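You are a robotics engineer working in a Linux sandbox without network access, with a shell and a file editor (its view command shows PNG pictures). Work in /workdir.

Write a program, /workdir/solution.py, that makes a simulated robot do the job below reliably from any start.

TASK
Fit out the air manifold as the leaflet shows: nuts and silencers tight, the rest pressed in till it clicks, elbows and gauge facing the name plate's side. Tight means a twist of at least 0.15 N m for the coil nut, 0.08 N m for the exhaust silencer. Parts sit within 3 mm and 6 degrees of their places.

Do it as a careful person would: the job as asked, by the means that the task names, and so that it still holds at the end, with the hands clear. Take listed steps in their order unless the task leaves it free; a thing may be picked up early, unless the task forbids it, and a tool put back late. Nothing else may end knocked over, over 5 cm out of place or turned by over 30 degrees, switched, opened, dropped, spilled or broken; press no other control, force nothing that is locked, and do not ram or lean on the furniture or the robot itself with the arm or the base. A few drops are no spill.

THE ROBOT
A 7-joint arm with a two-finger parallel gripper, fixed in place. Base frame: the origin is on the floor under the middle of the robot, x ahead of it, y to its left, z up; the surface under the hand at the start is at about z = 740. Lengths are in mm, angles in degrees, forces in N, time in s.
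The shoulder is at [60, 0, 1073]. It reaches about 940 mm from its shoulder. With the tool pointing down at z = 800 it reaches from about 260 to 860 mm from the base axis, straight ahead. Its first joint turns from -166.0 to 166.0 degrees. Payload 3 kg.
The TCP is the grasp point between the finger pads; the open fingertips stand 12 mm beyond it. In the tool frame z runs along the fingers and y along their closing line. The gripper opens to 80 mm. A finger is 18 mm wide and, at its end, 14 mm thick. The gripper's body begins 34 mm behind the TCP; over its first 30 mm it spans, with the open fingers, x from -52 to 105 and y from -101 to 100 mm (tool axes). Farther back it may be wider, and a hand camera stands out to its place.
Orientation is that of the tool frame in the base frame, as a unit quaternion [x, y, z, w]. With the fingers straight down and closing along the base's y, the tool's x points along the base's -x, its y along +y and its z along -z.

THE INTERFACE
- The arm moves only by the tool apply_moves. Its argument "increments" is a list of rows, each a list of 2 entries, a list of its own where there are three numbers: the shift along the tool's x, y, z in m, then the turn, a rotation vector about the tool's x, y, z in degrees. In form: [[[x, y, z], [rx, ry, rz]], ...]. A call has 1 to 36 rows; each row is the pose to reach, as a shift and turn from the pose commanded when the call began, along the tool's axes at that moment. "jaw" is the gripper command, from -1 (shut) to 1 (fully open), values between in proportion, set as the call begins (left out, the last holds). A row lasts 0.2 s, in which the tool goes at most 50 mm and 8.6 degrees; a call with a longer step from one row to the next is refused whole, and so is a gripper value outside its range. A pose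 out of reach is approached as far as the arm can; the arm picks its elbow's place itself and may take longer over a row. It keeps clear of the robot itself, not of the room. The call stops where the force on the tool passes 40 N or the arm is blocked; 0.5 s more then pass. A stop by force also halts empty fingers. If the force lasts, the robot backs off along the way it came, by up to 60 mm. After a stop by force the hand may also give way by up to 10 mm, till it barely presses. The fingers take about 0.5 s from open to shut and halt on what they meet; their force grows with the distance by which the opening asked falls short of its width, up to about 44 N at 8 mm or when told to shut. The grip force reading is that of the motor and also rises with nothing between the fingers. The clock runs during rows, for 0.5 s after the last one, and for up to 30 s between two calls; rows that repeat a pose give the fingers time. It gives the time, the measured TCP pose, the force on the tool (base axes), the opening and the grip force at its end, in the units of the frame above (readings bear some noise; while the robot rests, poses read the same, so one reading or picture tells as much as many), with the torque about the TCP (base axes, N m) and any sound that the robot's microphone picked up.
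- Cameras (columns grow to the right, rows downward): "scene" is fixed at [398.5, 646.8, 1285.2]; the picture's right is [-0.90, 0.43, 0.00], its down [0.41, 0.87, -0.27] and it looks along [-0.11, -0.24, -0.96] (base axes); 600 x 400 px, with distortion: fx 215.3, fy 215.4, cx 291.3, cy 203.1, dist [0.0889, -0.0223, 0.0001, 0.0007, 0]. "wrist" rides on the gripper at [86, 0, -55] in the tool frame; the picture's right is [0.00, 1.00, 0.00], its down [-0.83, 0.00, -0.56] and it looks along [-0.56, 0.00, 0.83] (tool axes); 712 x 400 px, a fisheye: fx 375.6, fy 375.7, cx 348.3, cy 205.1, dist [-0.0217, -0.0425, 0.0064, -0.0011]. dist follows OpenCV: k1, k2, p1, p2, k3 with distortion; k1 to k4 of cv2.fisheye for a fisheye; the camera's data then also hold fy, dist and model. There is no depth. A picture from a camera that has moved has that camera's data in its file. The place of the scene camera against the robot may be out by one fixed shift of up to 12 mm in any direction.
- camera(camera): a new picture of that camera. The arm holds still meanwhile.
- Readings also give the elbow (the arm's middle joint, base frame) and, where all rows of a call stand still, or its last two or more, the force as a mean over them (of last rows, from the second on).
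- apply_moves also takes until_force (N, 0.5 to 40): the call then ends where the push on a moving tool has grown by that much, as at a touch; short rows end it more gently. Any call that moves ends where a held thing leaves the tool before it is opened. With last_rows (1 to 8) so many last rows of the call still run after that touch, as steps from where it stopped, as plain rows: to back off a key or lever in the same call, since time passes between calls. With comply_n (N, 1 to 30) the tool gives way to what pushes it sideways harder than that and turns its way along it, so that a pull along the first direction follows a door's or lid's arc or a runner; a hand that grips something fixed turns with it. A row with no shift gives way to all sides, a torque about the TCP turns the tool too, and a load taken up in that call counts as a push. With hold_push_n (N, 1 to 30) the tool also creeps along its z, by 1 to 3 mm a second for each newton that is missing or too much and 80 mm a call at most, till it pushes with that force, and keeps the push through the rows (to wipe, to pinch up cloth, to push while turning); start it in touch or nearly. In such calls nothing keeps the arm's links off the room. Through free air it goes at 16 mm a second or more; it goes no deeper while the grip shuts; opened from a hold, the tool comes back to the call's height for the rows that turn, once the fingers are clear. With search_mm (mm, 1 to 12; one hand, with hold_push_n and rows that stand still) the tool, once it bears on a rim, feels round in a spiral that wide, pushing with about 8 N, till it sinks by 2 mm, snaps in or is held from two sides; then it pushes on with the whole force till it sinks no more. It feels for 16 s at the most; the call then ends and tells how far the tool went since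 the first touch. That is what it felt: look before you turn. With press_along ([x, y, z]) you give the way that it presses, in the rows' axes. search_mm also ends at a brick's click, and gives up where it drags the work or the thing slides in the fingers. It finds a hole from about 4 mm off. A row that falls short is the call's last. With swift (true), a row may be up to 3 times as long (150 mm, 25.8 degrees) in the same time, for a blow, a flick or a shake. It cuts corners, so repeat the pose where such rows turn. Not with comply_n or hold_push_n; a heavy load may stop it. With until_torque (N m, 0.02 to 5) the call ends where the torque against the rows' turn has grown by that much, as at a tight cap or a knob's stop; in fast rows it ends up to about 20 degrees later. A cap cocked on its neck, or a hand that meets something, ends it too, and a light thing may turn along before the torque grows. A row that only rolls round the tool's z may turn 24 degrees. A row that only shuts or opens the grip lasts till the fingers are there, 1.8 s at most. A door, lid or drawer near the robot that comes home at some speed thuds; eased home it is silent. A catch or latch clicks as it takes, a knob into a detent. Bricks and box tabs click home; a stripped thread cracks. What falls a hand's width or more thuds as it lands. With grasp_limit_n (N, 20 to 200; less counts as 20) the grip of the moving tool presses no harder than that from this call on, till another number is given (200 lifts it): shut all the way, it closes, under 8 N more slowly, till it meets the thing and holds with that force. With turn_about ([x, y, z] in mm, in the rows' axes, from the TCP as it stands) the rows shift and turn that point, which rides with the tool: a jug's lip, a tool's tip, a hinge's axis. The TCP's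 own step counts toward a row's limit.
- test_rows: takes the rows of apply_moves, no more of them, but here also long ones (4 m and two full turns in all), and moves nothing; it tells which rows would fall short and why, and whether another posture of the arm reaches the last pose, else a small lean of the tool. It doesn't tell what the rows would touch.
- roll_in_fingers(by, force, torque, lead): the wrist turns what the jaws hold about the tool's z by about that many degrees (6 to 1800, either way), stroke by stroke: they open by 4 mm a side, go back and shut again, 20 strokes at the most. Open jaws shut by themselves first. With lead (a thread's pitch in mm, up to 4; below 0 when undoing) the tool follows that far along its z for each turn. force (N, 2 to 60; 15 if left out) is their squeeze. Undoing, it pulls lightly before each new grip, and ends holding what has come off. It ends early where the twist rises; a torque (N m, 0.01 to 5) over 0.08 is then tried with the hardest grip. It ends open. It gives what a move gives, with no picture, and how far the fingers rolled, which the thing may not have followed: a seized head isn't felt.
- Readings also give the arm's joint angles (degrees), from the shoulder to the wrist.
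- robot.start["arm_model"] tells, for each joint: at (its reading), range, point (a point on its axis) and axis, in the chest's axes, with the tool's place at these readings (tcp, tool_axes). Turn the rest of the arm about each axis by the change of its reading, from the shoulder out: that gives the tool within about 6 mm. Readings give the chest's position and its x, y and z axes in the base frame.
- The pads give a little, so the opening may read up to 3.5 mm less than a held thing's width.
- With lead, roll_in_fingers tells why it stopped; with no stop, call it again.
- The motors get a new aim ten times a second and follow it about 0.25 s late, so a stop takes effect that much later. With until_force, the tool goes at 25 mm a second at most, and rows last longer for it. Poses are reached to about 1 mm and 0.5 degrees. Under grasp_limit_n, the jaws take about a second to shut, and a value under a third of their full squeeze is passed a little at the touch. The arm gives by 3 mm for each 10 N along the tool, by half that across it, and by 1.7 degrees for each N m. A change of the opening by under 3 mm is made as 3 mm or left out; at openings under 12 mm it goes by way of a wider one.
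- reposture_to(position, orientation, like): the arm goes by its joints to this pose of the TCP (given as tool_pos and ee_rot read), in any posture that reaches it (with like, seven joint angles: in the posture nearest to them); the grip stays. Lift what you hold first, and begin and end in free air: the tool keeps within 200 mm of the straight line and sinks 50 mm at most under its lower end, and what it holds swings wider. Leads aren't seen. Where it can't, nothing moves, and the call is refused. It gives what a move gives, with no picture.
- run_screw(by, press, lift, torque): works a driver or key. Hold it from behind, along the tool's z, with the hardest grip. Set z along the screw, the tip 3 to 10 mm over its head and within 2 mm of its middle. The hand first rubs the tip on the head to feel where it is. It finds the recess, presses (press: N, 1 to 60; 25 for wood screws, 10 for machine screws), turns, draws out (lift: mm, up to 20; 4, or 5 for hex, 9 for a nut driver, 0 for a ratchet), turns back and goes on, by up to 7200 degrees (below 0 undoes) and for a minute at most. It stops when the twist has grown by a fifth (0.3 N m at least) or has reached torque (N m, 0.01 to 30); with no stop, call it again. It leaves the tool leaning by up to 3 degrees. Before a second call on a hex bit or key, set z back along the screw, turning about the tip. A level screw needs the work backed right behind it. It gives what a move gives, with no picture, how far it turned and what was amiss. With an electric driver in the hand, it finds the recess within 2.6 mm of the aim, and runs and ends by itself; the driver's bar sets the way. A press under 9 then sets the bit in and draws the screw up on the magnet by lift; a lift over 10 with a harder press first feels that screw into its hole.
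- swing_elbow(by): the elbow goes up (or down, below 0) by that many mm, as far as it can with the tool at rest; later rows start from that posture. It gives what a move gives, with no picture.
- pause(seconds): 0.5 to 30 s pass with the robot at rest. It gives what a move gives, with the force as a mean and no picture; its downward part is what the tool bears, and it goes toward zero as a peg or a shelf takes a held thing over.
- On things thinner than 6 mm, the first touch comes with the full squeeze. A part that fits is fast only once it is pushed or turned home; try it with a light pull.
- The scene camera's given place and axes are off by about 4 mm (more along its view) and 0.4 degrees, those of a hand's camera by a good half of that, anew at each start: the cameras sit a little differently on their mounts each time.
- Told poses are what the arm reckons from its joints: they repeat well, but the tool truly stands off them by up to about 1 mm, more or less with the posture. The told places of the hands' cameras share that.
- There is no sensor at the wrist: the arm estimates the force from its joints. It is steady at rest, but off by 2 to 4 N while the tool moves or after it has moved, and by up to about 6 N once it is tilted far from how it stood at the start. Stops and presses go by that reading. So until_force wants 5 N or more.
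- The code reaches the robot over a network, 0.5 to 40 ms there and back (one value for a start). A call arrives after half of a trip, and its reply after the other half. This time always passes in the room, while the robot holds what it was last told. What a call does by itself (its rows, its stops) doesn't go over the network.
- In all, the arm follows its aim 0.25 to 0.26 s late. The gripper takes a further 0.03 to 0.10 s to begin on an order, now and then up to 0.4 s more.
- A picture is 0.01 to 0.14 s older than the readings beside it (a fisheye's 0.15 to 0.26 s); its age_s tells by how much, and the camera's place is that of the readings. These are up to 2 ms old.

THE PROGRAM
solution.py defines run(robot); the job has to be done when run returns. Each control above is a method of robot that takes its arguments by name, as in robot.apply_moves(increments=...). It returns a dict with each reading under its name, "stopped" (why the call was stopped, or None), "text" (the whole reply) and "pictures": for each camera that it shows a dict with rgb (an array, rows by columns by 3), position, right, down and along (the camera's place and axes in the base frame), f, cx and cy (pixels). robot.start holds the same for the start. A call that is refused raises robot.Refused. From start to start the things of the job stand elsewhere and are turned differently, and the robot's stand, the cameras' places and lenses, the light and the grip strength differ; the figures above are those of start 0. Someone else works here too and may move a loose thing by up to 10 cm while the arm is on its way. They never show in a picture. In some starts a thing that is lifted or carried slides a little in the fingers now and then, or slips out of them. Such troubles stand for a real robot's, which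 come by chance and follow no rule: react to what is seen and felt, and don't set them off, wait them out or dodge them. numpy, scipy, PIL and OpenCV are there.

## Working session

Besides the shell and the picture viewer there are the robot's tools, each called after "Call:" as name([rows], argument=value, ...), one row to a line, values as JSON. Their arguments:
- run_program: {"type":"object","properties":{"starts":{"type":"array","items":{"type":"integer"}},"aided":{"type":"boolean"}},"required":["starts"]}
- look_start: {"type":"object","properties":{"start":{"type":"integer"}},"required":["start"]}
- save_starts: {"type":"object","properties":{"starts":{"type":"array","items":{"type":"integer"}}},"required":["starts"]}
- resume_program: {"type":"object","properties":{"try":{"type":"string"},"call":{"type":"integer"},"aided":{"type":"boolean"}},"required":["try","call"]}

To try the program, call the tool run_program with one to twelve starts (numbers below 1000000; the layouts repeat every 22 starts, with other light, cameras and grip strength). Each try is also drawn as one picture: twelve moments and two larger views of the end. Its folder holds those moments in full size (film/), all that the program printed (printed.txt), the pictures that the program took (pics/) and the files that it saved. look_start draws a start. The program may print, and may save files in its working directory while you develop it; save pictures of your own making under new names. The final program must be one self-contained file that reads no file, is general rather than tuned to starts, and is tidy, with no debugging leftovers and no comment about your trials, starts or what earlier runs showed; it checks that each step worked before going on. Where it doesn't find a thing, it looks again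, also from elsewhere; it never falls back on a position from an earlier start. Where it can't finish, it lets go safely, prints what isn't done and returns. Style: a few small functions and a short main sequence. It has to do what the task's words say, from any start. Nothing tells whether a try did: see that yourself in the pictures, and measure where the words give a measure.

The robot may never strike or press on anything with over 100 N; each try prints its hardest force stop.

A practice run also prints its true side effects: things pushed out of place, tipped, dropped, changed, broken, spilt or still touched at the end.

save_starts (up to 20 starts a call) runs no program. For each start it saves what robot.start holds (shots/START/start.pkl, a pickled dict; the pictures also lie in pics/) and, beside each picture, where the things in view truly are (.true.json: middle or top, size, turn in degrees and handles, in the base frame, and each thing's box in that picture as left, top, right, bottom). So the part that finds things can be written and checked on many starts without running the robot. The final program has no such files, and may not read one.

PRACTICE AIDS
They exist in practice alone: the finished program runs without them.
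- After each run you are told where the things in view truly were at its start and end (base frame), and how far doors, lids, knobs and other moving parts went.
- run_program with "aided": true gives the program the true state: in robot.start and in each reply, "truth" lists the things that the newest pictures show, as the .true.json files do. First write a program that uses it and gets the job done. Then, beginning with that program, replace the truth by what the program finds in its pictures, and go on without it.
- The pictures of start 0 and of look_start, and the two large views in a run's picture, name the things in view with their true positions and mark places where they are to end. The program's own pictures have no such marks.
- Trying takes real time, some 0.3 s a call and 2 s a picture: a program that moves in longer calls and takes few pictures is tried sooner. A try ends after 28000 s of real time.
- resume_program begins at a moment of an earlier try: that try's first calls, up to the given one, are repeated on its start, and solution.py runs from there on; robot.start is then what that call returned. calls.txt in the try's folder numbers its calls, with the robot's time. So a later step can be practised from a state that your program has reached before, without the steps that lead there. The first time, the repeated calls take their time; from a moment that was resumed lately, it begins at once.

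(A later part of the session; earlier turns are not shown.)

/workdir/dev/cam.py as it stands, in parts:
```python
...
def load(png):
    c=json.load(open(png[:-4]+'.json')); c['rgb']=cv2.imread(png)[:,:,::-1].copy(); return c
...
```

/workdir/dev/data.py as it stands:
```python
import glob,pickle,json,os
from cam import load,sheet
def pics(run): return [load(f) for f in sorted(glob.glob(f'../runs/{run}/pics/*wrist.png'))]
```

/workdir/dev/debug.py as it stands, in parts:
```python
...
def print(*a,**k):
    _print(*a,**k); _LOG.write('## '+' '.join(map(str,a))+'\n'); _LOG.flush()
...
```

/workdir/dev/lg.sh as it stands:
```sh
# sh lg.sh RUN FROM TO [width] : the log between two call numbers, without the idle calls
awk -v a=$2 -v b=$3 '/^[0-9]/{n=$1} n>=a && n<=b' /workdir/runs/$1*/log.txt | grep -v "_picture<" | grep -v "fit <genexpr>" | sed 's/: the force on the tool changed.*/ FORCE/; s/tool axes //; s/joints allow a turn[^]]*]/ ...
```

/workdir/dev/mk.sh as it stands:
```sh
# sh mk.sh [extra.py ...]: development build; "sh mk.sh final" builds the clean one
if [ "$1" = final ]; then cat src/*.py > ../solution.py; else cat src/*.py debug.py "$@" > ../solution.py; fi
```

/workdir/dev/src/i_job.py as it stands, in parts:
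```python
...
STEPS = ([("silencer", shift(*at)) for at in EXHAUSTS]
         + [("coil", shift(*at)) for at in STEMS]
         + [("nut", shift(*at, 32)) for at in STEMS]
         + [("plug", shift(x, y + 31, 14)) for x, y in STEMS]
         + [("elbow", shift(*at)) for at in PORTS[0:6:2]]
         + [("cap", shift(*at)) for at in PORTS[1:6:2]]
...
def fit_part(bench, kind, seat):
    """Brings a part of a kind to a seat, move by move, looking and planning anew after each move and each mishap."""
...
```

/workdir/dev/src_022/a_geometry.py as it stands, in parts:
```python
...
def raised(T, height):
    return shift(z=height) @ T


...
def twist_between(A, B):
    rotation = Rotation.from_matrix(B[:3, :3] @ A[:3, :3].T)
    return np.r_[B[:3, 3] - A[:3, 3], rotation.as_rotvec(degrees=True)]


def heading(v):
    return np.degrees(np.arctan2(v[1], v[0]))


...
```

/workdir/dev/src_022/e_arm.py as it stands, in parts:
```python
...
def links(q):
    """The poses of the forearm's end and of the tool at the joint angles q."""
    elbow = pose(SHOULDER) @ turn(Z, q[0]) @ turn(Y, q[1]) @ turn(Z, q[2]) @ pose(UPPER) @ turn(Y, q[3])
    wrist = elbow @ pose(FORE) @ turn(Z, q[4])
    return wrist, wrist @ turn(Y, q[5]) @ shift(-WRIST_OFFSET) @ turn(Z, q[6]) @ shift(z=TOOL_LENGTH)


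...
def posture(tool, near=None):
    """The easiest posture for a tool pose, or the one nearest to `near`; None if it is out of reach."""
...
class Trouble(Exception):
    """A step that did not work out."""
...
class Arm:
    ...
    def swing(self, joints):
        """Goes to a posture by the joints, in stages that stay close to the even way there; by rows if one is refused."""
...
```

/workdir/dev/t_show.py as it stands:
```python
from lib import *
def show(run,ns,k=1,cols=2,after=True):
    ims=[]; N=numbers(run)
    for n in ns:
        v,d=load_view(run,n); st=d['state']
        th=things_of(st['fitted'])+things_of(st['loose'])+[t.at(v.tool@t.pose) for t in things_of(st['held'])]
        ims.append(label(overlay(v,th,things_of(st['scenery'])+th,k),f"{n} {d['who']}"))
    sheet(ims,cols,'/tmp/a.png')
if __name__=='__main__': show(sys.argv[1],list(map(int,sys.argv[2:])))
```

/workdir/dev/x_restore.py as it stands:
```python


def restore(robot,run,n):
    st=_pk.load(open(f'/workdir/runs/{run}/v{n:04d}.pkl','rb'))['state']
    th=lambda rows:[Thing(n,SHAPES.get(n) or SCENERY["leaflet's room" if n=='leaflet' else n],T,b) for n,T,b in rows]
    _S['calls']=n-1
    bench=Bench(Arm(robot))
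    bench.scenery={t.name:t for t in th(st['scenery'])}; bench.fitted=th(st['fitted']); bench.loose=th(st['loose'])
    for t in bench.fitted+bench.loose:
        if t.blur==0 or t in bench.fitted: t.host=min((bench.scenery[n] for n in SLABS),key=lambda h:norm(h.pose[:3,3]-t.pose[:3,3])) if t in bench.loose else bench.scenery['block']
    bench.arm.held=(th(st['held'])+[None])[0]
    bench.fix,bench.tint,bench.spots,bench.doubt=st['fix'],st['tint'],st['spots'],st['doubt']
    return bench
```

```bash
cd /workdir/dev && cat > /tmp/x_go.py <<'F'


def run(robot):
    bench=restore(robot,'023_start97',628); arm=bench.arm
    print('joints',arm.joints,'model err',twist_between(links(arm.joints)[1],arm.tool))
    print('easiest',posture(arm.tool))
    rack=bench.scenery['plug rack']
    _rep=robot.reposture_to
    def rep(**k):
        try:
            r=_rep(**k); print('ok',np.array(k['like']),np.array(r['joint angles'])); return r
        except robot.Refused as e:
            print('REFUSED',np.array(k['position']),np.array(k['like']),e); raise Trouble('x')
    robot.reposture_to=rep
    import re
    goal=pickle_goal
    for q in goal:
        try: arm.swing(np.array(q))
        except Trouble: pass
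F
grep -n "MOVE" ../runs/023_start97/log.txt | sed -n '14,18p'; python - <<'E'
from lib import *
for n in (628,669):
    st=pickle.load(open(f'../runs/023_start97/v{n:04d}.pkl','rb'))['state']
    print(st['joints'],st['tool'][:3,3],posture(st['tool']), heading(-st['tool'][:3,0]),np.degrees(np.arcsin(-st['tool'][2,0])))
    for dz in (-44,50,90): print(dz,posture(raised(st['tool'],dz)),posture(raised(st['tool'],dz),st['joints']))
E
```

```text
672:## MOVE plug [693.8 280.1 765.7] -> block [489.8 564.5 788. ] w 26 lean 0 0 cost 1.5 cpu 99
705:## MOVE plug [618.9 225.3 753. ] -> plug rack [690.9 278.4 756.1] w 31 lean 30 -60 cost 11.5 cpu 102
726:## MOVE plug [694.2 279.2 765.9] -> block [456.  618.2 787.8] w 26 lean 0 0 cost 1.3 cpu 103
760:## MOVE plug [412.2 276.6 753. ] -> plug rack [690.9 278.3 756.3] w 31 lean 25 -65 cost 13.3 cpu 106
808:## MOVE plug [533.8 170.8 753. ] -> plug rack [690.9 278.3 756.3] w 31 lean 30 -60 cost 12.7 cpu 112
[ 62.4  25.3  -4.3 147.8  67.8 -20.3 -13.7] [405.5 275.4 801.5] [ 71.6  25.3 -14.1 150.3  58.4 -17.4  -3. ] 3.544337061822925 25.204455497290944
-44 [ 68.7  33.1 -14.7 151.1  34.2 -22.1  20. ] [ 53.5  33.3   2.5 147.4  53.  -26.6  -1. ]
50 [ 64.2  19.4  -6.  138.6 110.7 -19.9 -59. ] [ 52.1  19.    6.6 140.1 103.4 -23.2 -53. ]
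90 [-11.2  -0.1  45.2 153.3 -69.5  13.3  97. ] [ 43.2  14.6  14.3 136.1 118.8 -27.1 -72. ]
[ 85.2  41.2 -48.8 143.3  29.9   0.6  49.2] [527.3 174.  801.8] [ 85.3  41.2 -48.8 143.2  30.1   0.6  49. ] -32.85652396944851 29.98244889667976
-44 [ 77.9  46.5 -39.4 139.4  38.3  -3.7  44. ] [ 77.3  45.8 -39.9 140.3  31.1  -4.2  50. ]
50 [ 95.3  36.1 -61.3 146.1  22.    6.3  53. ] [ 96.1  37.3 -61.3 145.6  27.3   6.8  49. ]
90 [ 30.6   7.4  -8.6 142.1 -63.2  26.  112. ] [105.8  35.9 -72.3 146.6  26.   12.4  48. ]
```

```bash
cd /workdir/dev && cat > /tmp/x_go.py <<'F'


class Done(Exception): pass
def run(robot):
    bench=restore(robot,'023_start97',628); arm=bench.arm
    _rep=robot.reposture_to
    class Wrap:
        Refused=robot.Refused
        def __getattr__(s,k): return getattr(robot,k)
        def reposture_to(s,**k):
            try:
                r=_rep(**k); print('ok',np.array(k['like']),np.array(r['joint angles'])); return r
            except robot.Refused as e:
                print('REFUSED from',arm.joints,arm.tool[:3,3],'to',np.array(k['position']),np.array(k['like']),e)
                q0=arm.joints.copy(); q1=np.array(k['like'])
                print('path',[links(q)[1][:3,3].round().tolist() for q in np.linspace(q0,q1,6)])
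                for f in (.2,.4,.6,.8,1):
                    q=q0+(q1-q0)*f; T=links(q)[1]
                    try:
                        r=_rep(position=T[:3,3].tolist(),orientation=Rotation.from_matrix(T[:3,:3]).as_quat().tolist(),like=q.tolist()); print(' ok',f,q,np.array(r['joint angles']))
                    except robot.Refused as e: print(' refused',f,q,e)
                raise Done
    arm.robot=Wrap()
    try:
        for kind, seat in STEPS[len(bench.fitted):][:1]: fit_part(bench, kind, seat)
    except Done: pass
F
sh mk.sh x_restore.py /tmp/x_go.py
```

```text
(no output)
```

Call:
resume_program(try="023_start97", call=627)

```text
start 97: the program ran to its end; ended at 1865 s after 42 calls; force stops 0; side effects: none; picture: runs/024_start97/film.png
truly, at the start (base frame, mm): manifold block middle [453.0, 541.0, 777.0], turned -57.0 degrees; solenoid coil middle [493.0, 329.0, 756.0], turned 20.0 degrees; solenoid coil middle [727.0, 349.0, 756.0], turned -89.0 degrees; solenoid coil middle [512.0, 117.0, 756.0], turned -19.0 degrees; coil nut middle [516.0, 258.0, 746.0], turned -54.0 degrees; coil plug middle [413.0, 276.0, 753.0], turned 43.0 degrees; elbow fitting middle [346.0, 461.0, 747.0], turned 81.0 degrees; blanking cap middle [85.0, 488.0, 747.0], turned -101.0 degrees; coil nut middle [419.0, 399.0, 746.0], turned -96.0 degrees; coil plug middle [619.0, 225.0, 753.0], turned 124.0 degrees; blanking cap middle [259.0, 543.0, 747.0], turned 109.0 degrees; coil nut middle [622.0, 429.0, 746.0], turned -117.0 degrees; coil plug middle [633.0, 142.0, 753.0], turned 143.0 degrees; elbow fitting middle [29.0, 545.0, 747.0], turned -93.0 degrees; blanking cap middle [338.0, 820.0, 747.0], turned -130.0 degrees; pressure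 gauge middle [305.0, 375.0, 750.0], turned -92.0 degrees
truly, at the end (base frame, mm): manifold block middle [452.0, 539.0, 777.0], turned -57.0 degrees; solenoid coil middle [441.0, 609.0, 790.0], turned -56.0 degrees; solenoid coil middle [476.0, 555.0, 790.0], turned -57.0 degrees; solenoid coil middle [511.0, 501.0, 790.0], turned -57.0 degrees; coil nut middle [463.0, 547.0, 812.0], turned 75.0 degrees; coil plug middle [527.0, 512.0, 798.0], turned -57.0 degrees; elbow fitting middle [346.0, 461.0, 747.0], turned 81.0 degrees; coil nut middle [429.0, 600.0, 812.0], turned 6.0 degrees; coil plug middle [460.0, 622.0, 806.0], turned -57.0 degrees; coil nut middle [498.0, 493.0, 812.0], turned 17.0 degrees; coil plug middle [495.0, 567.0, 806.0], turned -57.0 degrees; elbow fitting middle [29.0, 545.0, 747.0], turned -93.0 degrees; blanking cap middle [338.0, 820.0, 747.0], turned -130.0 degrees; pressure gauge middle [305.0, 375.0, 750.0], turned -92.0 degrees; exhaust silencer middle [534.0, 453.0, 786.0], turned -111.0 degrees; exhaust silencer middle [496.0, 428.0, 786.0], turned 165.0 degrees
ok [ 71.4  25.1 -14.  150.4  58.1 -17.2  -3. ] [ 70.6  25.  -13.2 150.3  58.2 -17.5  -3.2]
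ok [103.4  34.7 -64.4 134.2  53.   36.4  22.9] [101.5  32.5 -62.5 134.6  50.6  34.9  24.1]
ok [ 55.2  37.9 -30.7 111.4  59.1  57.   37.5] [ 53.   37.2 -28.2 111.5  57.9  55.8  37.8]
ok [ 6.9 41.   2.9 88.5 65.3 77.5 52. ] [ 6.1 41.2  4.1 88.2 64.5 77.3 52.5]
ok [23.3 40.1  0.7 93.5 -0.6 46.4  9. ] [23.2 40.1  0.8 93.4 -0.6 46.5  9.1]
ok [48.6 38.1 -1.  94.4  0.6 46.5 15. ] [47.9 38.1  0.  94.3 -0.6 46.5 15.8]
```

```bash
cd /workdir/dev && sh lg.sh 023_start92 64 82 150; sh lg.sh 023_start97 76 92 150;  sh lg.sh 023_start93 168 200 200
```

```text
65 t105.2 swing<travel<look_down_at [261.9, 432.9, 854.0] F[2.2, 2.5, 1.5] gap 80.0 q7 4 
## picture 67 look_down_at
## MOVE silencer [242.  398.1 748.4] -> rack [197.9 693.  760. ] w 15 lean 25 -68 cost 6.6 cpu 31
68 t108.8 move<grip<travel [261.9, 432.9, 854.0] F[1.7, 2.2, 1.3] gap 55.1 q7 4 
69 t111.1 swing<travel<take [195.2, 525.6, 824.1] F[-0.4, -1.6, 0.6] gap 55.1 q7 -57 
70 t113.4 swing<travel<take [236.3, 387.0, 801.4] F[-0.8, -1.1, -0.6] gap 55.1 q7 -118 
## picture 72 take
##   make_out silencer [242.  398.1 740.1] -> ('same', ([ 0.3,  1. ,  0. ,  0. , -0. , -0.2]))
73 t116.6 move<take<take [236.6, 388.1, 801.7] F[-0.6, -0.6, -0.2] gap 24.9 q7 -117 
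74 t119.0 move<take<take [236.4, 388.7, 757.1] F[-0.8, -1.4, 0.2] gap 24.9 q7 -119 
75 t119.9 move<grip<take [236.4, 388.7, 757.2] F[-1.0, -1.4, 0.2] gap 13.6 q7 -119 
76 t121.5 move<go_straight<travel [236.4, 388.2, 849.9] F[-0.7, -1.4, -0.7] gap 13.6 q7 -110 
77 t123.4 move<<genexpr><swing [241.4, 475.4, 851.2] F[-1.3, -0.6, -0.3] gap 13.6 q7 -91 
78 t125.2 move<<genexpr><swing [235.0, 550.9, 849.6] F[0.3, -0.8, -0.4] gap 13.6 q7 -71 
79 t126.7 move<<genexpr><swing [222.1, 612.0, 847.5] F[-0.1, 0.4, -0.4] gap 13.6 q7 -50 
80 t128.0 move<<genexpr><swing [206.5, 657.3, 845.1] F[-0.1, -1.3, -1.1] gap 13.6 q7 -31 
81 t130.6 swing<travel<insert [207.1, 690.8, 850.2] F[1.5, 1.6, 2.1] gap 13.6 q7 49 
82 t133.2 move<go_straight<travel [207.6, 690.8, 798.0] F[1.2, -0.2, 3.3] gap 13.6 q7 47 
76 t138.4 move<lay_down<fit_part [-66.1, 658.1, 759.2] F[1.9, -0.4, -0.2] gap 18.2 q7 -102 
77 t139.3 move<grip<let_go [-66.0, 658.1, 759.1] F[1.9, -0.5, 0.1] gap 23.0 q7 -102 
78 t140.9 move<let_go<lay_down [-65.0, 657.6, 803.6] F[0.8, -1.2, -0.4] gap 23.0 q7 -102 
79 t143.0 move<grip<travel [-65.3, 657.8, 803.6] F[0.8, -1.2, -0.3] gap 79.8 q7 -102 
80 t147.3 swing<travel<look_down_at [-28.1, 672.3, 854.3] F[1.0, -0.2, 0.2] gap 79.8 q7 52 
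## picture 82 look_down_at
##   make_out silencer [-65.6 658.6 740. ] -> ('silencer', ([-61.5, 659.9, 748.3]), ([-1. , -0. , -0.1]))
## MOVE silencer [-61.5 659.9 748.3] -> rack [184.3 607.6 760. ] w 15 lean 25 -68 cost 5.0 cpu 52
83 t151.7 move<grip<travel [-28.1, 672.3, 854.4] F[1.1, -0.2, 0.2] gap 54.9 q7 52 
84 t152.8 move<<genexpr><swing [-31.0, 655.0, 827.3] F[0.2, -0.8, 0.8] gap 54.9 q7 67 
85 t154.0 move<<genexpr><swing [-41.9, 653.4, 830.2] F[-0.6, 1.2, 1.0] gap 54.9 q7 82 
86 t155.6 move<<genexpr><swing [-73.2, 654.8, 850.0] F[-0.5, 0.3, -0.7] gap 54.9 q7 104 
87 t158.0 move<go_straight<travel [-73.5, 654.6, 801.1] F[-0.8, 0.3, 0.6] gap 54.9 q7 106 
## picture 89 take
##   make_out elbow [-23.  799.1 740. ] -> ('same', ([ 0.5,  0.9, -0. ,  0. ,  0. , -0.2]))
##   make_out silencer [-61.5 659.9 740. ] -> ('same', ([ 0.4,  0.5,  0. ,  0. , -0. ,  0.3]))
90 t162.1 move<take<take [-72.4, 655.1, 801.6] F[-2.0, -0.6, 0.3] gap 24.9 q7 106 
91 t164.4 move<take<take [-72.8, 655.3, 757.1] F[-3.9, -0.8, 0.8] gap 24.9 q7 108 
92 t165.3 move<grip<take [-72.5, 655.1, 756.1] F[-3.3, -0.3, 0.3] gap 13.7 q7 108 
168 t427.1 swing<travel<take [317.3, 586.8, 803.4] F[3.5, -0.8, -2.1] gap 59.8 q7 -63 
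## picture 170 take
##   make_out silencer [318.2 586.3 740. ] -> ('same', ([-0.2, -0.4, -0. , -0. ,  0. , -0.1]))
171 t431.3 move<take<take [317.4, 586.6, 803.3] F[3.4, -1.0, -2.2] gap 29.9 q7 -63 
172 t433.9 move<take<take [316.7, 586.7, 758.6] F[0.4, -0.5, -1.2] gap 29.9 q7 -63 
173 t434.8 move<grip<take [316.7, 586.7, 758.6] F[0.3, -0.5, -1.3] gap 18.4 q7 -63 
174 t435.9 move<go_straight<travel [317.1, 586.4, 808.6] F[0.4, -2.6, -2.3] gap 18.4 q7 -62 
175 t438.3 swing<travel<lay_down [-34.9, 649.0, 803.3] F[0.2, -1.0, -2.4] gap 18.4 q7 -85 
176 t440.8 move<go_straight<travel [-36.7, 649.9, 773.5] F[2.5, -2.7, -1.4] gap 18.4 q7 -84 
177 t442.5 move<lay_down<fit_part [-36.5, 649.4, 759.1] F[0.5, -2.6, 0.1] gap 18.4 q7 -84 
178 t443.4 move<grip<let_go [-36.5, 649.3, 758.8] F[0.4, -2.5, 0.3] gap 23.4 q7 -84 
179 t444.9 move<let_go<lay_down [-36.8, 648.5, 803.3] F[2.7, -1.4, -3.9] gap 23.4 q7 -84 
180 t447.0 move<grip<travel [-36.8, 648.8, 803.4] F[2.7, -1.4, -3.8] gap 79.9 q7 -84 
181 t450.9 swing<travel<look_down_at [3.1, 664.0, 855.0] F[0.4, -1.1, -3.8] gap 79.9 q7 50 
## picture 183 look_down_at
##   make_out silencer [-35.1 650.  740.1] -> ('silencer', ([-35. , 649.8, 748.4]), ([-1. , -0. , -0.1]))
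## MOVE silencer [-35.  649.8 748.4] -> rack [234.4 586.5 759.3] w 15 lean 30 -63 cost 6.1 cpu 82
184 t454.6 move<grip<travel [3.1, 664.0, 854.9] F[0.4, -1.2, -3.8] gap 55.1 q7 50 
185 t456.0 move<<genexpr><swing [-11.5, 640.1, 808.2] F[2.7, 0.0, -0.5] gap 55.1 q7 71 
186 t457.3 move<<genexpr><swing [-20.8, 636.8, 807.3] F[1.5, 0.1, -2.7] gap 55.1 q7 92 
187 t459.1 move<<genexpr><swing [-44.9, 648.3, 846.0] F[0.7, 0.0, -1.4] gap 55.1 q7 119 out of reach, approached as far as the arm can: row 4 (row 4: the arm would meet the robot's body; short by 5.0 
188 t459.8 move<go_straight<travel [-45.8, 649.2, 841.9] F[2.8, -2.1, 2.2] gap 55.1 q7 119 out of reach, approached as far as the arm can: row 1 (row 1: the arm would meet the robot's body; short by 4
## picture 190 take
##   make_out silencer [-35.  649.8 740.1] -> ('same', ([-0.9, -0.4, -0. ,  0. , -0. , -0.3]))
191 t462.6 move<take<take [-45.9, 649.1, 841.8] F[1.9, -1.3, 0.3] gap 24.8 q7 119 out of reach, approached as far as the arm can: row 1 (row 1: the arm would meet the robot's body; short by 3.0 mm and
192 t463.5 move<take<take [-45.9, 649.4, 838.4] F[1.2, -1.5, -0.1] gap 24.8 q7 119 out of reach, approached as far as the arm can: row 2 (row 2: the arm would meet the robot's body; short by 6.0 mm an
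193 t464.4 move<grip<take [-45.9, 649.4, 838.4] F[1.1, -1.5, -0.1] gap 0.0 q7 119 
194 t465.3 move<grip<take [-45.9, 649.4, 838.4] F[1.1, -1.5, -0.2] gap 24.8 q7 119 
## Trying again: the silencer was not gripped as meant.
195 t467.6 move<grip<travel [-45.9, 649.4, 838.4] F[1.2, -1.5, 0.0] gap 79.6 q7 119 
196 t469.9 swing<travel<look_down_at [1.5, 663.9, 854.8] F[-0.5, -2.3, -3.3] gap 79.6 q7 50 
## picture 198 look_down_at
##   make_out silencer [-36.  649.5 740.1] -> ('silencer', ([-35.6, 650. , 748.4]), ([-1. , -0. , -0.1]))
## MOVE silencer [-35.6 650.  748.4] -> rack [234.4 586.5 759.3] w 15 lean 30 -63 cost 6.7 cpu 85
199 t473.6 move<go_straight<travel [1.8, 663.4, 889.7] F[0.8, -1.8, -4.9] gap 79.6 q7 51 
200 t474.5 move<grip<travel [1.8, 663.5, 889.9] F[0.8, -1.7, -4.6] gap 54.7 q7 51 
```

```bash
cd /workdir/dev && python - <<'E'
from lib import *
import glob
for run,n in (('023_start93',190),('023_start93',885),('023_start97',89),('023_start92',72)):
    st=pickle.load(open(f'../runs/{run}/v{n:04d}.pkl','rb'))['state']; print(run,n,st['joints'],np.degrees(np.arcsin(-st['tool'][2,0])))
Q=np.array([pickle.load(open(f,'rb'))['state']['joints'] for f in glob.glob('../runs/02[23]*/v*.pkl')])
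print(len(Q),Q.min(0),Q.max(0))
for lo in range(-210,120,15):
    k=(Q[:,6]>=lo)&(Q[:,6]<lo+15)
    if k.any(): print(lo,k.sum(),Q[k,5].min(),Q[k,5].max())
E
python - <<'E'
import pickle
st=pickle.load(open('/workdir/shots/0/start.pkl','rb')); print(st['arm_model'])
E
```

```text
023_start93 190 [117.2  41.8 -14.2  93.9 -21.   56.2 118.6] 28.227566524594476
023_start93 885 [115.6  40.6 -10.5 104.2 -40.2  36.1 111.4] 29.85947139457581
023_start97 89 [116.7  42.9 -12.6 100.  -26.8  38.4 106.2] 25.018451014211085
023_start92 72 [ 110.5   23.4  -33.2  141.2  138.3    6.7 -117.6] 24.95362873528564
1295 [-102.1  -42.5  -59.8   41.9 -127.3  -26.  -204.7] [124.9  75.1 122.  169.5 154.2 101.7 119.3]
-210 6 17.2 87.5
-195 19 24.3 88.0
-180 31 3.8 92.8
-165 63 -4.5 90.5
-150 61 4.2 84.7
-135 28 1.0 84.6
-120 36 -21.1 73.3
-105 47 3.0 55.9
-90 47 14.3 56.3
-75 57 8.3 67.1
-60 100 15.0 86.1
-45 134 13.2 91.5
-30 70 -2.1 94.0
-15 154 -21.1 101.7
0 223 -23.4 97.5
15 67 -26.0 98.1
30 49 -2.0 88.4
45 53 0.6 82.7
60 17 1.2 62.2
75 8 18.4 58.9
90 14 2.8 49.3
105 11 -4.7 66.1
{'at': [53.49, -0.16, 0.35, 128.45, -0.06, 51.67, 53.82], 'range': [[-164.0, 164.0], [-99.0, 99.0], [-164.0, 164.0], [6.0, 174.0], [-164.0, 164.0], [-33.0, 179.0], [-209.0, 119.0]], 'point': [[60.0, 0.0, 0.0], [60.0, 0.0, 0.0], [59.5, -0.7, 316.0], [108.2, 65.9, 316.2], [316.2, 350.5, 143.0], [316.2, 350.5, 143.0], [368.1, 421.6, 36.1]], 'axis': [[0.0, 0.0, 1.0], [-0.8038, 0.595, 0.0], [-0.0017, -0.0022, 1.0], [-0.8074, 0.5901, 0.0], [0.4631, 0.6336, -0.6197], [-0.8078, 0.5895, -0.0009], [0.0011, 0.0, -1.0]], 'slides': [False, False, False, False, False, False, False], 'tcp': [368.3, 421.6, -63.9], 'tool_axes': [[-1.0, -0.0011, -0.0011], [-0.0011, 1.0, 0.0], [0.0011, 0.0, -1.0]]}
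```

```bash
cd /workdir/dev && grep "^187 \|^188 \|^192 \|^882 " ../runs/023_start93/log.txt | cut -c1-460; grep -h "robot's body" ../runs/0*/log.txt | cut -c1-120 | awk '{print $3,$4,$5,$6,$12,$13}' | head -40; python t_show.py 023_start93 183 190 885 878; ls ../runs/023_start93/film
```

```text
187 t459.1 move<<genexpr><swing [-44.9, 648.3, 846.0] F[0.7, 0.0, -1.4] gap 55.1 q7 119 out of reach, approached as far as the arm can: row 4 (row 4: the arm would meet the robot's body; short by 5.0 mm and 2.0 degrees) | joints allow a turn about the tool's z of: [0.0, -340.0]
188 t459.8 move<go_straight<travel [-45.8, 649.2, 841.9] F[2.8, -2.1, 2.2] gap 55.1 q7 119 out of reach, approached as far as the arm can: row 1 (row 1: the arm would meet the robot's body; short by 4.0 mm and 0.0 degrees) | joints allow a turn about the tool's z of: [0.0, -340.0]
192 t463.5 move<take<take [-45.9, 649.4, 838.4] F[1.2, -1.5, -0.1] gap 24.8 q7 119 out of reach, approached as far as the arm can: row 2 (row 2: the arm would meet the robot's body; short by 6.0 mm and 0.0 degrees) | joints allow a turn about the tool's z of: [0.0, -340.0]
882 t2231.2 move<<genexpr><swing [-74.6, 643.4, 801.8] F[2.3, -1.0, -1.0] gap 69.8 q7 100 joints allow a turn about the tool's z of: [0.0, -330.0] | stops so far: 1 | stopped in row 3: the arm was blocked (arm near the robot's body); the commanded pose is now the measured one
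move<<genexpr><swing [-44.9, 648.3, 846.0] q7 119
move<go_straight<travel [-45.8, 649.2, 841.9] q7 119
move<take<take [-45.9, 649.1, 841.8] q7 119
move<take<take [-45.9, 649.4, 838.4] q7 119
move<<genexpr><swing [-46.2, 648.6, 846.7] q7 119
move<go_straight<travel [-45.6, 648.9, 844.1] q7 119
move<take<take [-45.7, 649.0, 842.9] q7 119
move<take<take [-46.2, 649.5, 839.9] q7 119
move<<genexpr><swing [-45.9, 648.3, 847.4] q7 119
move<go_straight<travel [-46.0, 648.5, 843.6] q7 119
move<take<take [-46.1, 648.5, 843.7] q7 119
move<take<take [-46.2, 648.8, 839.9] q7 119
move<<genexpr><swing [-46.6, 649.0, 847.4] q7 119
move<go_straight<travel [-46.6, 648.9, 845.1] q7 119
move<take<take [-46.9, 649.0, 841.4] q7 119
move<<genexpr><swing [-74.6, 643.4, 801.8] q7 100
00_0s.png
01_46s.png
02_140s.png
03_224s.png
04_370s.png
05_585s.png
06_909s.png
07_1123s.png
08_1392s.png
09_1719s.png
10_2228s.png
11_2716s.png
```

View /tmp/a.png

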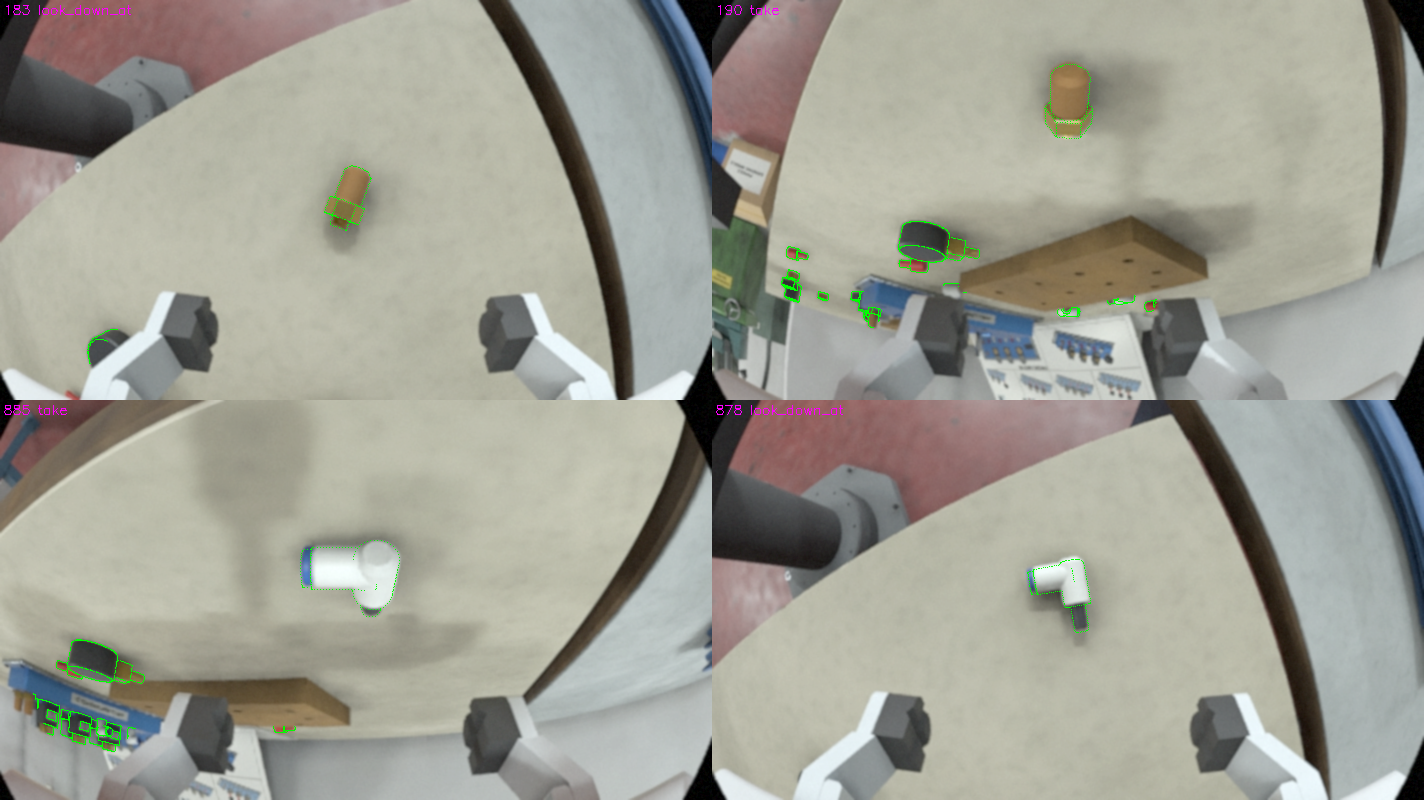

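```bash
cd /workdir/dev && wc -l src/*.py && cat src/a_geometry.py src/e_arm.py
```

```text
   70 src/a_geometry.py
  130 src/b_shapes.py
  281 src/c_view.py
   83 src/d_parts.py
  136 src/e_arm.py
   88 src/f_room.py
  145 src/g_plan.py
  191 src/h_bench.py
  290 src/i_job.py
 1414 total
"""Fits out the air manifold in the leaflet's order.

Lengths are in mm, angles in degrees; a pose is a 4 x 4 matrix in the base frame.
"""
from collections import Counter
from dataclasses import dataclass, replace
from itertools import islice, product
from operator import attrgetter, itemgetter

import cv2
import numpy as np
from scipy.spatial import ConvexHull
from scipy.spatial.transform import Rotation

# ---------------------------------------------------------------- poses

X, Y, Z = np.eye(3)
norm = np.linalg.norm
inv = np.linalg.inv
first, cost_of = itemgetter(0), attrgetter("cost")


def pose(place=(0, 0, 0), axes=np.eye(3)):
    T = np.eye(4)
    T[:3, :3], T[:3, 3] = axes, place
    return T


def shift(x=0.0, y=0.0, z=0.0):
    return pose((x, y, z))


def turn(axis, angle=1.0):
    return pose(axes=cv2.Rodrigues(np.radians(np.multiply(axis, float(angle))))[0])


def carry(T, points):
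    return np.asarray(points, float) @ T[:3, :3].T + T[:3, 3]


def raised(T, height):
    return shift(z=height) @ T


def nudged(T, twist):
    """T shifted by twist[:3] and turned about its own origin by twist[3:]."""
    return pose(T[:3, 3] + twist[:3], (turn(twist[3:]) @ T)[:3, :3])


def twist_between(A, B):
    rotation = Rotation.from_matrix(B[:3, :3] @ A[:3, :3].T)
    return np.r_[B[:3, 3] - A[:3, 3], rotation.as_rotvec(degrees=True)]


def heading(v):
    return np.degrees(np.arctan2(v[1], v[0]))


def unit(v):
    return v / np.maximum(norm(v, axis=-1, keepdims=True), 1e-9)


def angle_between(a, b):
    return np.degrees(np.arccos(np.clip(unit(a) @ unit(b), -1, 1)))


def wrapped(angle):
    return (angle + 180) % 360 - 180


# ---------------------------------------------------------------- the arm

SHOULDER = np.array([60.0, 0.0, 1073.0])
UPPER, FORE = np.array([82.5, 0.0, 316.0]), np.array([-82.5, 0.0, 384.0])
WRIST_OFFSET, TOOL_LENGTH = 88.0, 207.0
LIMITS = np.array([[-164, 164], [-99, 99], [-164, 164], [22, 174], [-164, 164], [-33, 179], [-209, 119]], float)


def links(q):
    """The poses of the forearm's end and of the tool at the joint angles q."""
    elbow = pose(SHOULDER) @ turn(Z, q[0]) @ turn(Y, q[1]) @ turn(Z, q[2]) @ pose(UPPER) @ turn(Y, q[3])
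    wrist = elbow @ pose(FORE) @ turn(Z, q[4])
    return wrist, wrist @ turn(Y, q[5]) @ shift(-WRIST_OFFSET) @ turn(Z, q[6]) @ shift(z=TOOL_LENGTH)


def spun(vectors, axis, angles):
    """Each row of vectors turned about the y (1) or z (2) axis by its own angle in radians."""
    i, j = (axis + 1) % 3, (axis + 2) % 3
    out, c, s = np.array(vectors), np.cos(angles), np.sin(angles)
    out[..., i], out[..., j] = c * vectors[..., i] - s * vectors[..., j], s * vectors[..., i] + c * vectors[..., j]
    return out


def postures(tool):
    """All sets of joint angles that put the tool there, one for each degree of the last joint."""
    q7 = np.radians(np.arange(*LIMITS[6]))
    axes = spun(np.repeat(tool[:3, None, :3], len(q7), 1), 2, q7)
    reach = tool[:3, 3] - TOOL_LENGTH * tool[:3, 2] - SHOULDER + WRIST_OFFSET * axes[..., 0].T
    bend = ((reach ** 2).sum(1) - UPPER @ UPPER - FORE @ FORE) / (2 * norm(UPPER) * norm(FORE))
    q4 = np.radians(angle_between(UPPER, FORE)) + np.arccos(np.clip(bend, -1, 1))
    in_forearm = spun(np.tile(UPPER, (len(q7), 1)), 1, -q4) + FORE
    in_wrist = np.einsum("ni,inj->nj", reach, axes)
    sine = -in_wrist[:, 1] / in_forearm[:, 0]
    ok = np.tile(np.flatnonzero((abs(bend) < 1) & (abs(sine) < 1)), 2)
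    q4, q7, q5 = q4[ok], q7[ok], np.arcsin(sine[ok])
    q5[len(ok) // 2:] = np.pi - q5[len(ok) // 2:]
    q6 = np.arctan2(in_forearm[ok, 0] * np.cos(q5), in_forearm[ok, 2]) - np.arctan2(in_wrist[ok, 0], in_wrist[ok, 2])
    R = spun(spun(spun(axes[:, ok], 1, q6), 2, q5), 1, q4)
    q = np.degrees([np.arctan2(R[1, :, 2], R[0, :, 2]), np.arccos(np.clip(R[2, :, 2], -1, 1)),
                    np.arctan2(R[2, :, 1], -R[2, :, 0]), q4, q5, q6, q7]).T
    q = np.vstack([q, q * (1, -1, 1, 1, 1, 1, 1) + (180, 0, 180, 0, 0, 0, 0)])
    q[:, :6] = wrapped(q[:, :6])
    return q[joint_room(q).min(1) > 3]


def joint_room(q):
    return np.minimum(q - LIMITS[:, 0], LIMITS[:, 1] - q)


def strain(q):
    """How awkward a posture is: near a joint's end, or with the elbow swung aside."""
    return 3 * np.exp(-joint_room(q) / 10).sum(-1) + (q[..., 2] / 40) ** 2 + (q[..., 4] / 120) ** 2


def posture(tool, near=None):
    """The easiest posture for a tool pose, or the one nearest to `near`; None if it is out of reach."""
    q = postures(tool)
    q = q[abs(q[:, 2]) < 75]
    if not len(q):
        return None
    return q[np.argmin(strain(q) + (0 if near is None else (((q - near) / 15) ** 2).sum(1)))]


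def hand_pose(place, azimuth, lean=0.0):
    """Fingers down with the camera looking towards `azimuth`; a positive lean lowers the camera."""
    return pose(place) @ turn(Z, azimuth) @ turn(Y, 180 - lean)


class Trouble(Exception):
    """A step that did not work out."""


class Slip(Trouble):
    """A part that has left the fingers."""


class Arm:
    """The robot's controls, in terms of poses. `tool` is the measured pose, `aim` the commanded one."""

    def __init__(self, robot):
        self.robot, self.heard = robot, ""
        self.held = None  # a part, with its pose in the tool's frame
        self.note(robot.start)

    def note(self, reply, aim=None):
        self.tool = pose(reply["tool_pos"], Rotation.from_quat(reply["ee_rot"]).as_matrix())
        followed = aim is not None and not reply.get("stopped") and norm(twist_between(aim, self.tool)) < 2.5
        self.aim = aim if followed else self.tool
        self.joints, self.gap = np.array(reply["joint angles"]), reply["finger_gap"]
        self.heard += "".join(line for line in reply.get("text", "").splitlines() if line.startswith("heard"))
        if self.held and self.gap < 4:
            raise Slip(f"the {self.held.name} slipped out of the fingers")
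        return reply

    def follow(self, stations, **options):
        """Goes through these poses, a row each."""
        rows = [twist_between(np.eye(4), inv(self.aim) @ T) for T in stations]
        return self.robot.apply_moves(increments=[[(r[:3] / 1000).tolist(), r[3:].tolist()] for r in rows], **options)

    def move(self, goal, step=30.0, still=0, **options):
        """Goes straight to a pose; tells whether nothing stopped it."""
        twist = twist_between(self.aim, goal)
        count = min(int(max(norm(twist[:3]) / step, norm(twist[3:]) / 8)) + 1, 36 - still)
        stations = [nudged(self.aim, twist * (k + 1) / count) for k in range(count)] + [goal] * still
        return not self.note(self.follow(stations, **options), goal)["stopped"]

    def swing(self, joints):
        """Goes to a posture by the joints, in stages that stay close to the even way there; by rows if one is refused."""
        count = int(abs((joints - self.joints) / (60, 60, 60, 60, 80, 80, 170)).max()) + 1
        for q in np.linspace(self.joints, joints, count + 1)[1:]:
            T = links(q)[1]
            try:
                arrived = not self.note(self.robot.reposture_to(
                    position=T[:3, 3].tolist(), orientation=Rotation.from_matrix(T[:3, :3]).as_quat().tolist(),
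                    like=q.tolist()), T)["stopped"]
            except self.robot.Refused:
                arrived = all(self.move(links(step)[1], step=15) for step in spaced(self.joints, q, 20)[1:])
            if not arrived:
                raise Trouble("the arm was stopped on its way")

    def grip(self, opening):
        self.move(self.aim, jaw=min(opening, 80) / 40 - 1)

    def push(self, force, wiggle=False, **options):
        """Presses straight down, giving way to what has led the tool aside; a wiggle works a part past an edge."""
        middle = pose(np.r_[self.tool[:2, 3], self.aim[2, 3]], self.aim[:3, :3])
        circles = [nudged(middle, min(1.4, 3 - a / 5.5) * np.r_[np.cos(a), np.sin(a), 0, np.cos(a), np.sin(a), np.sin(0.7 * a)])
                   for a in np.arange(0, 16.5, 0.75) if wiggle]
        stations = [self.aim] * 8 if "search_mm" in options else circles + [middle] * 8
        self.note(self.follow(stations, hold_push_n=force, press_along=(-self.aim[2, :3]).tolist(), **options), middle)

    def picture(self):
        self.note(self.robot.pause(seconds=0.5), self.aim)
        return self.robot.camera(camera="wrist")["pictures"]["wrist"]
```

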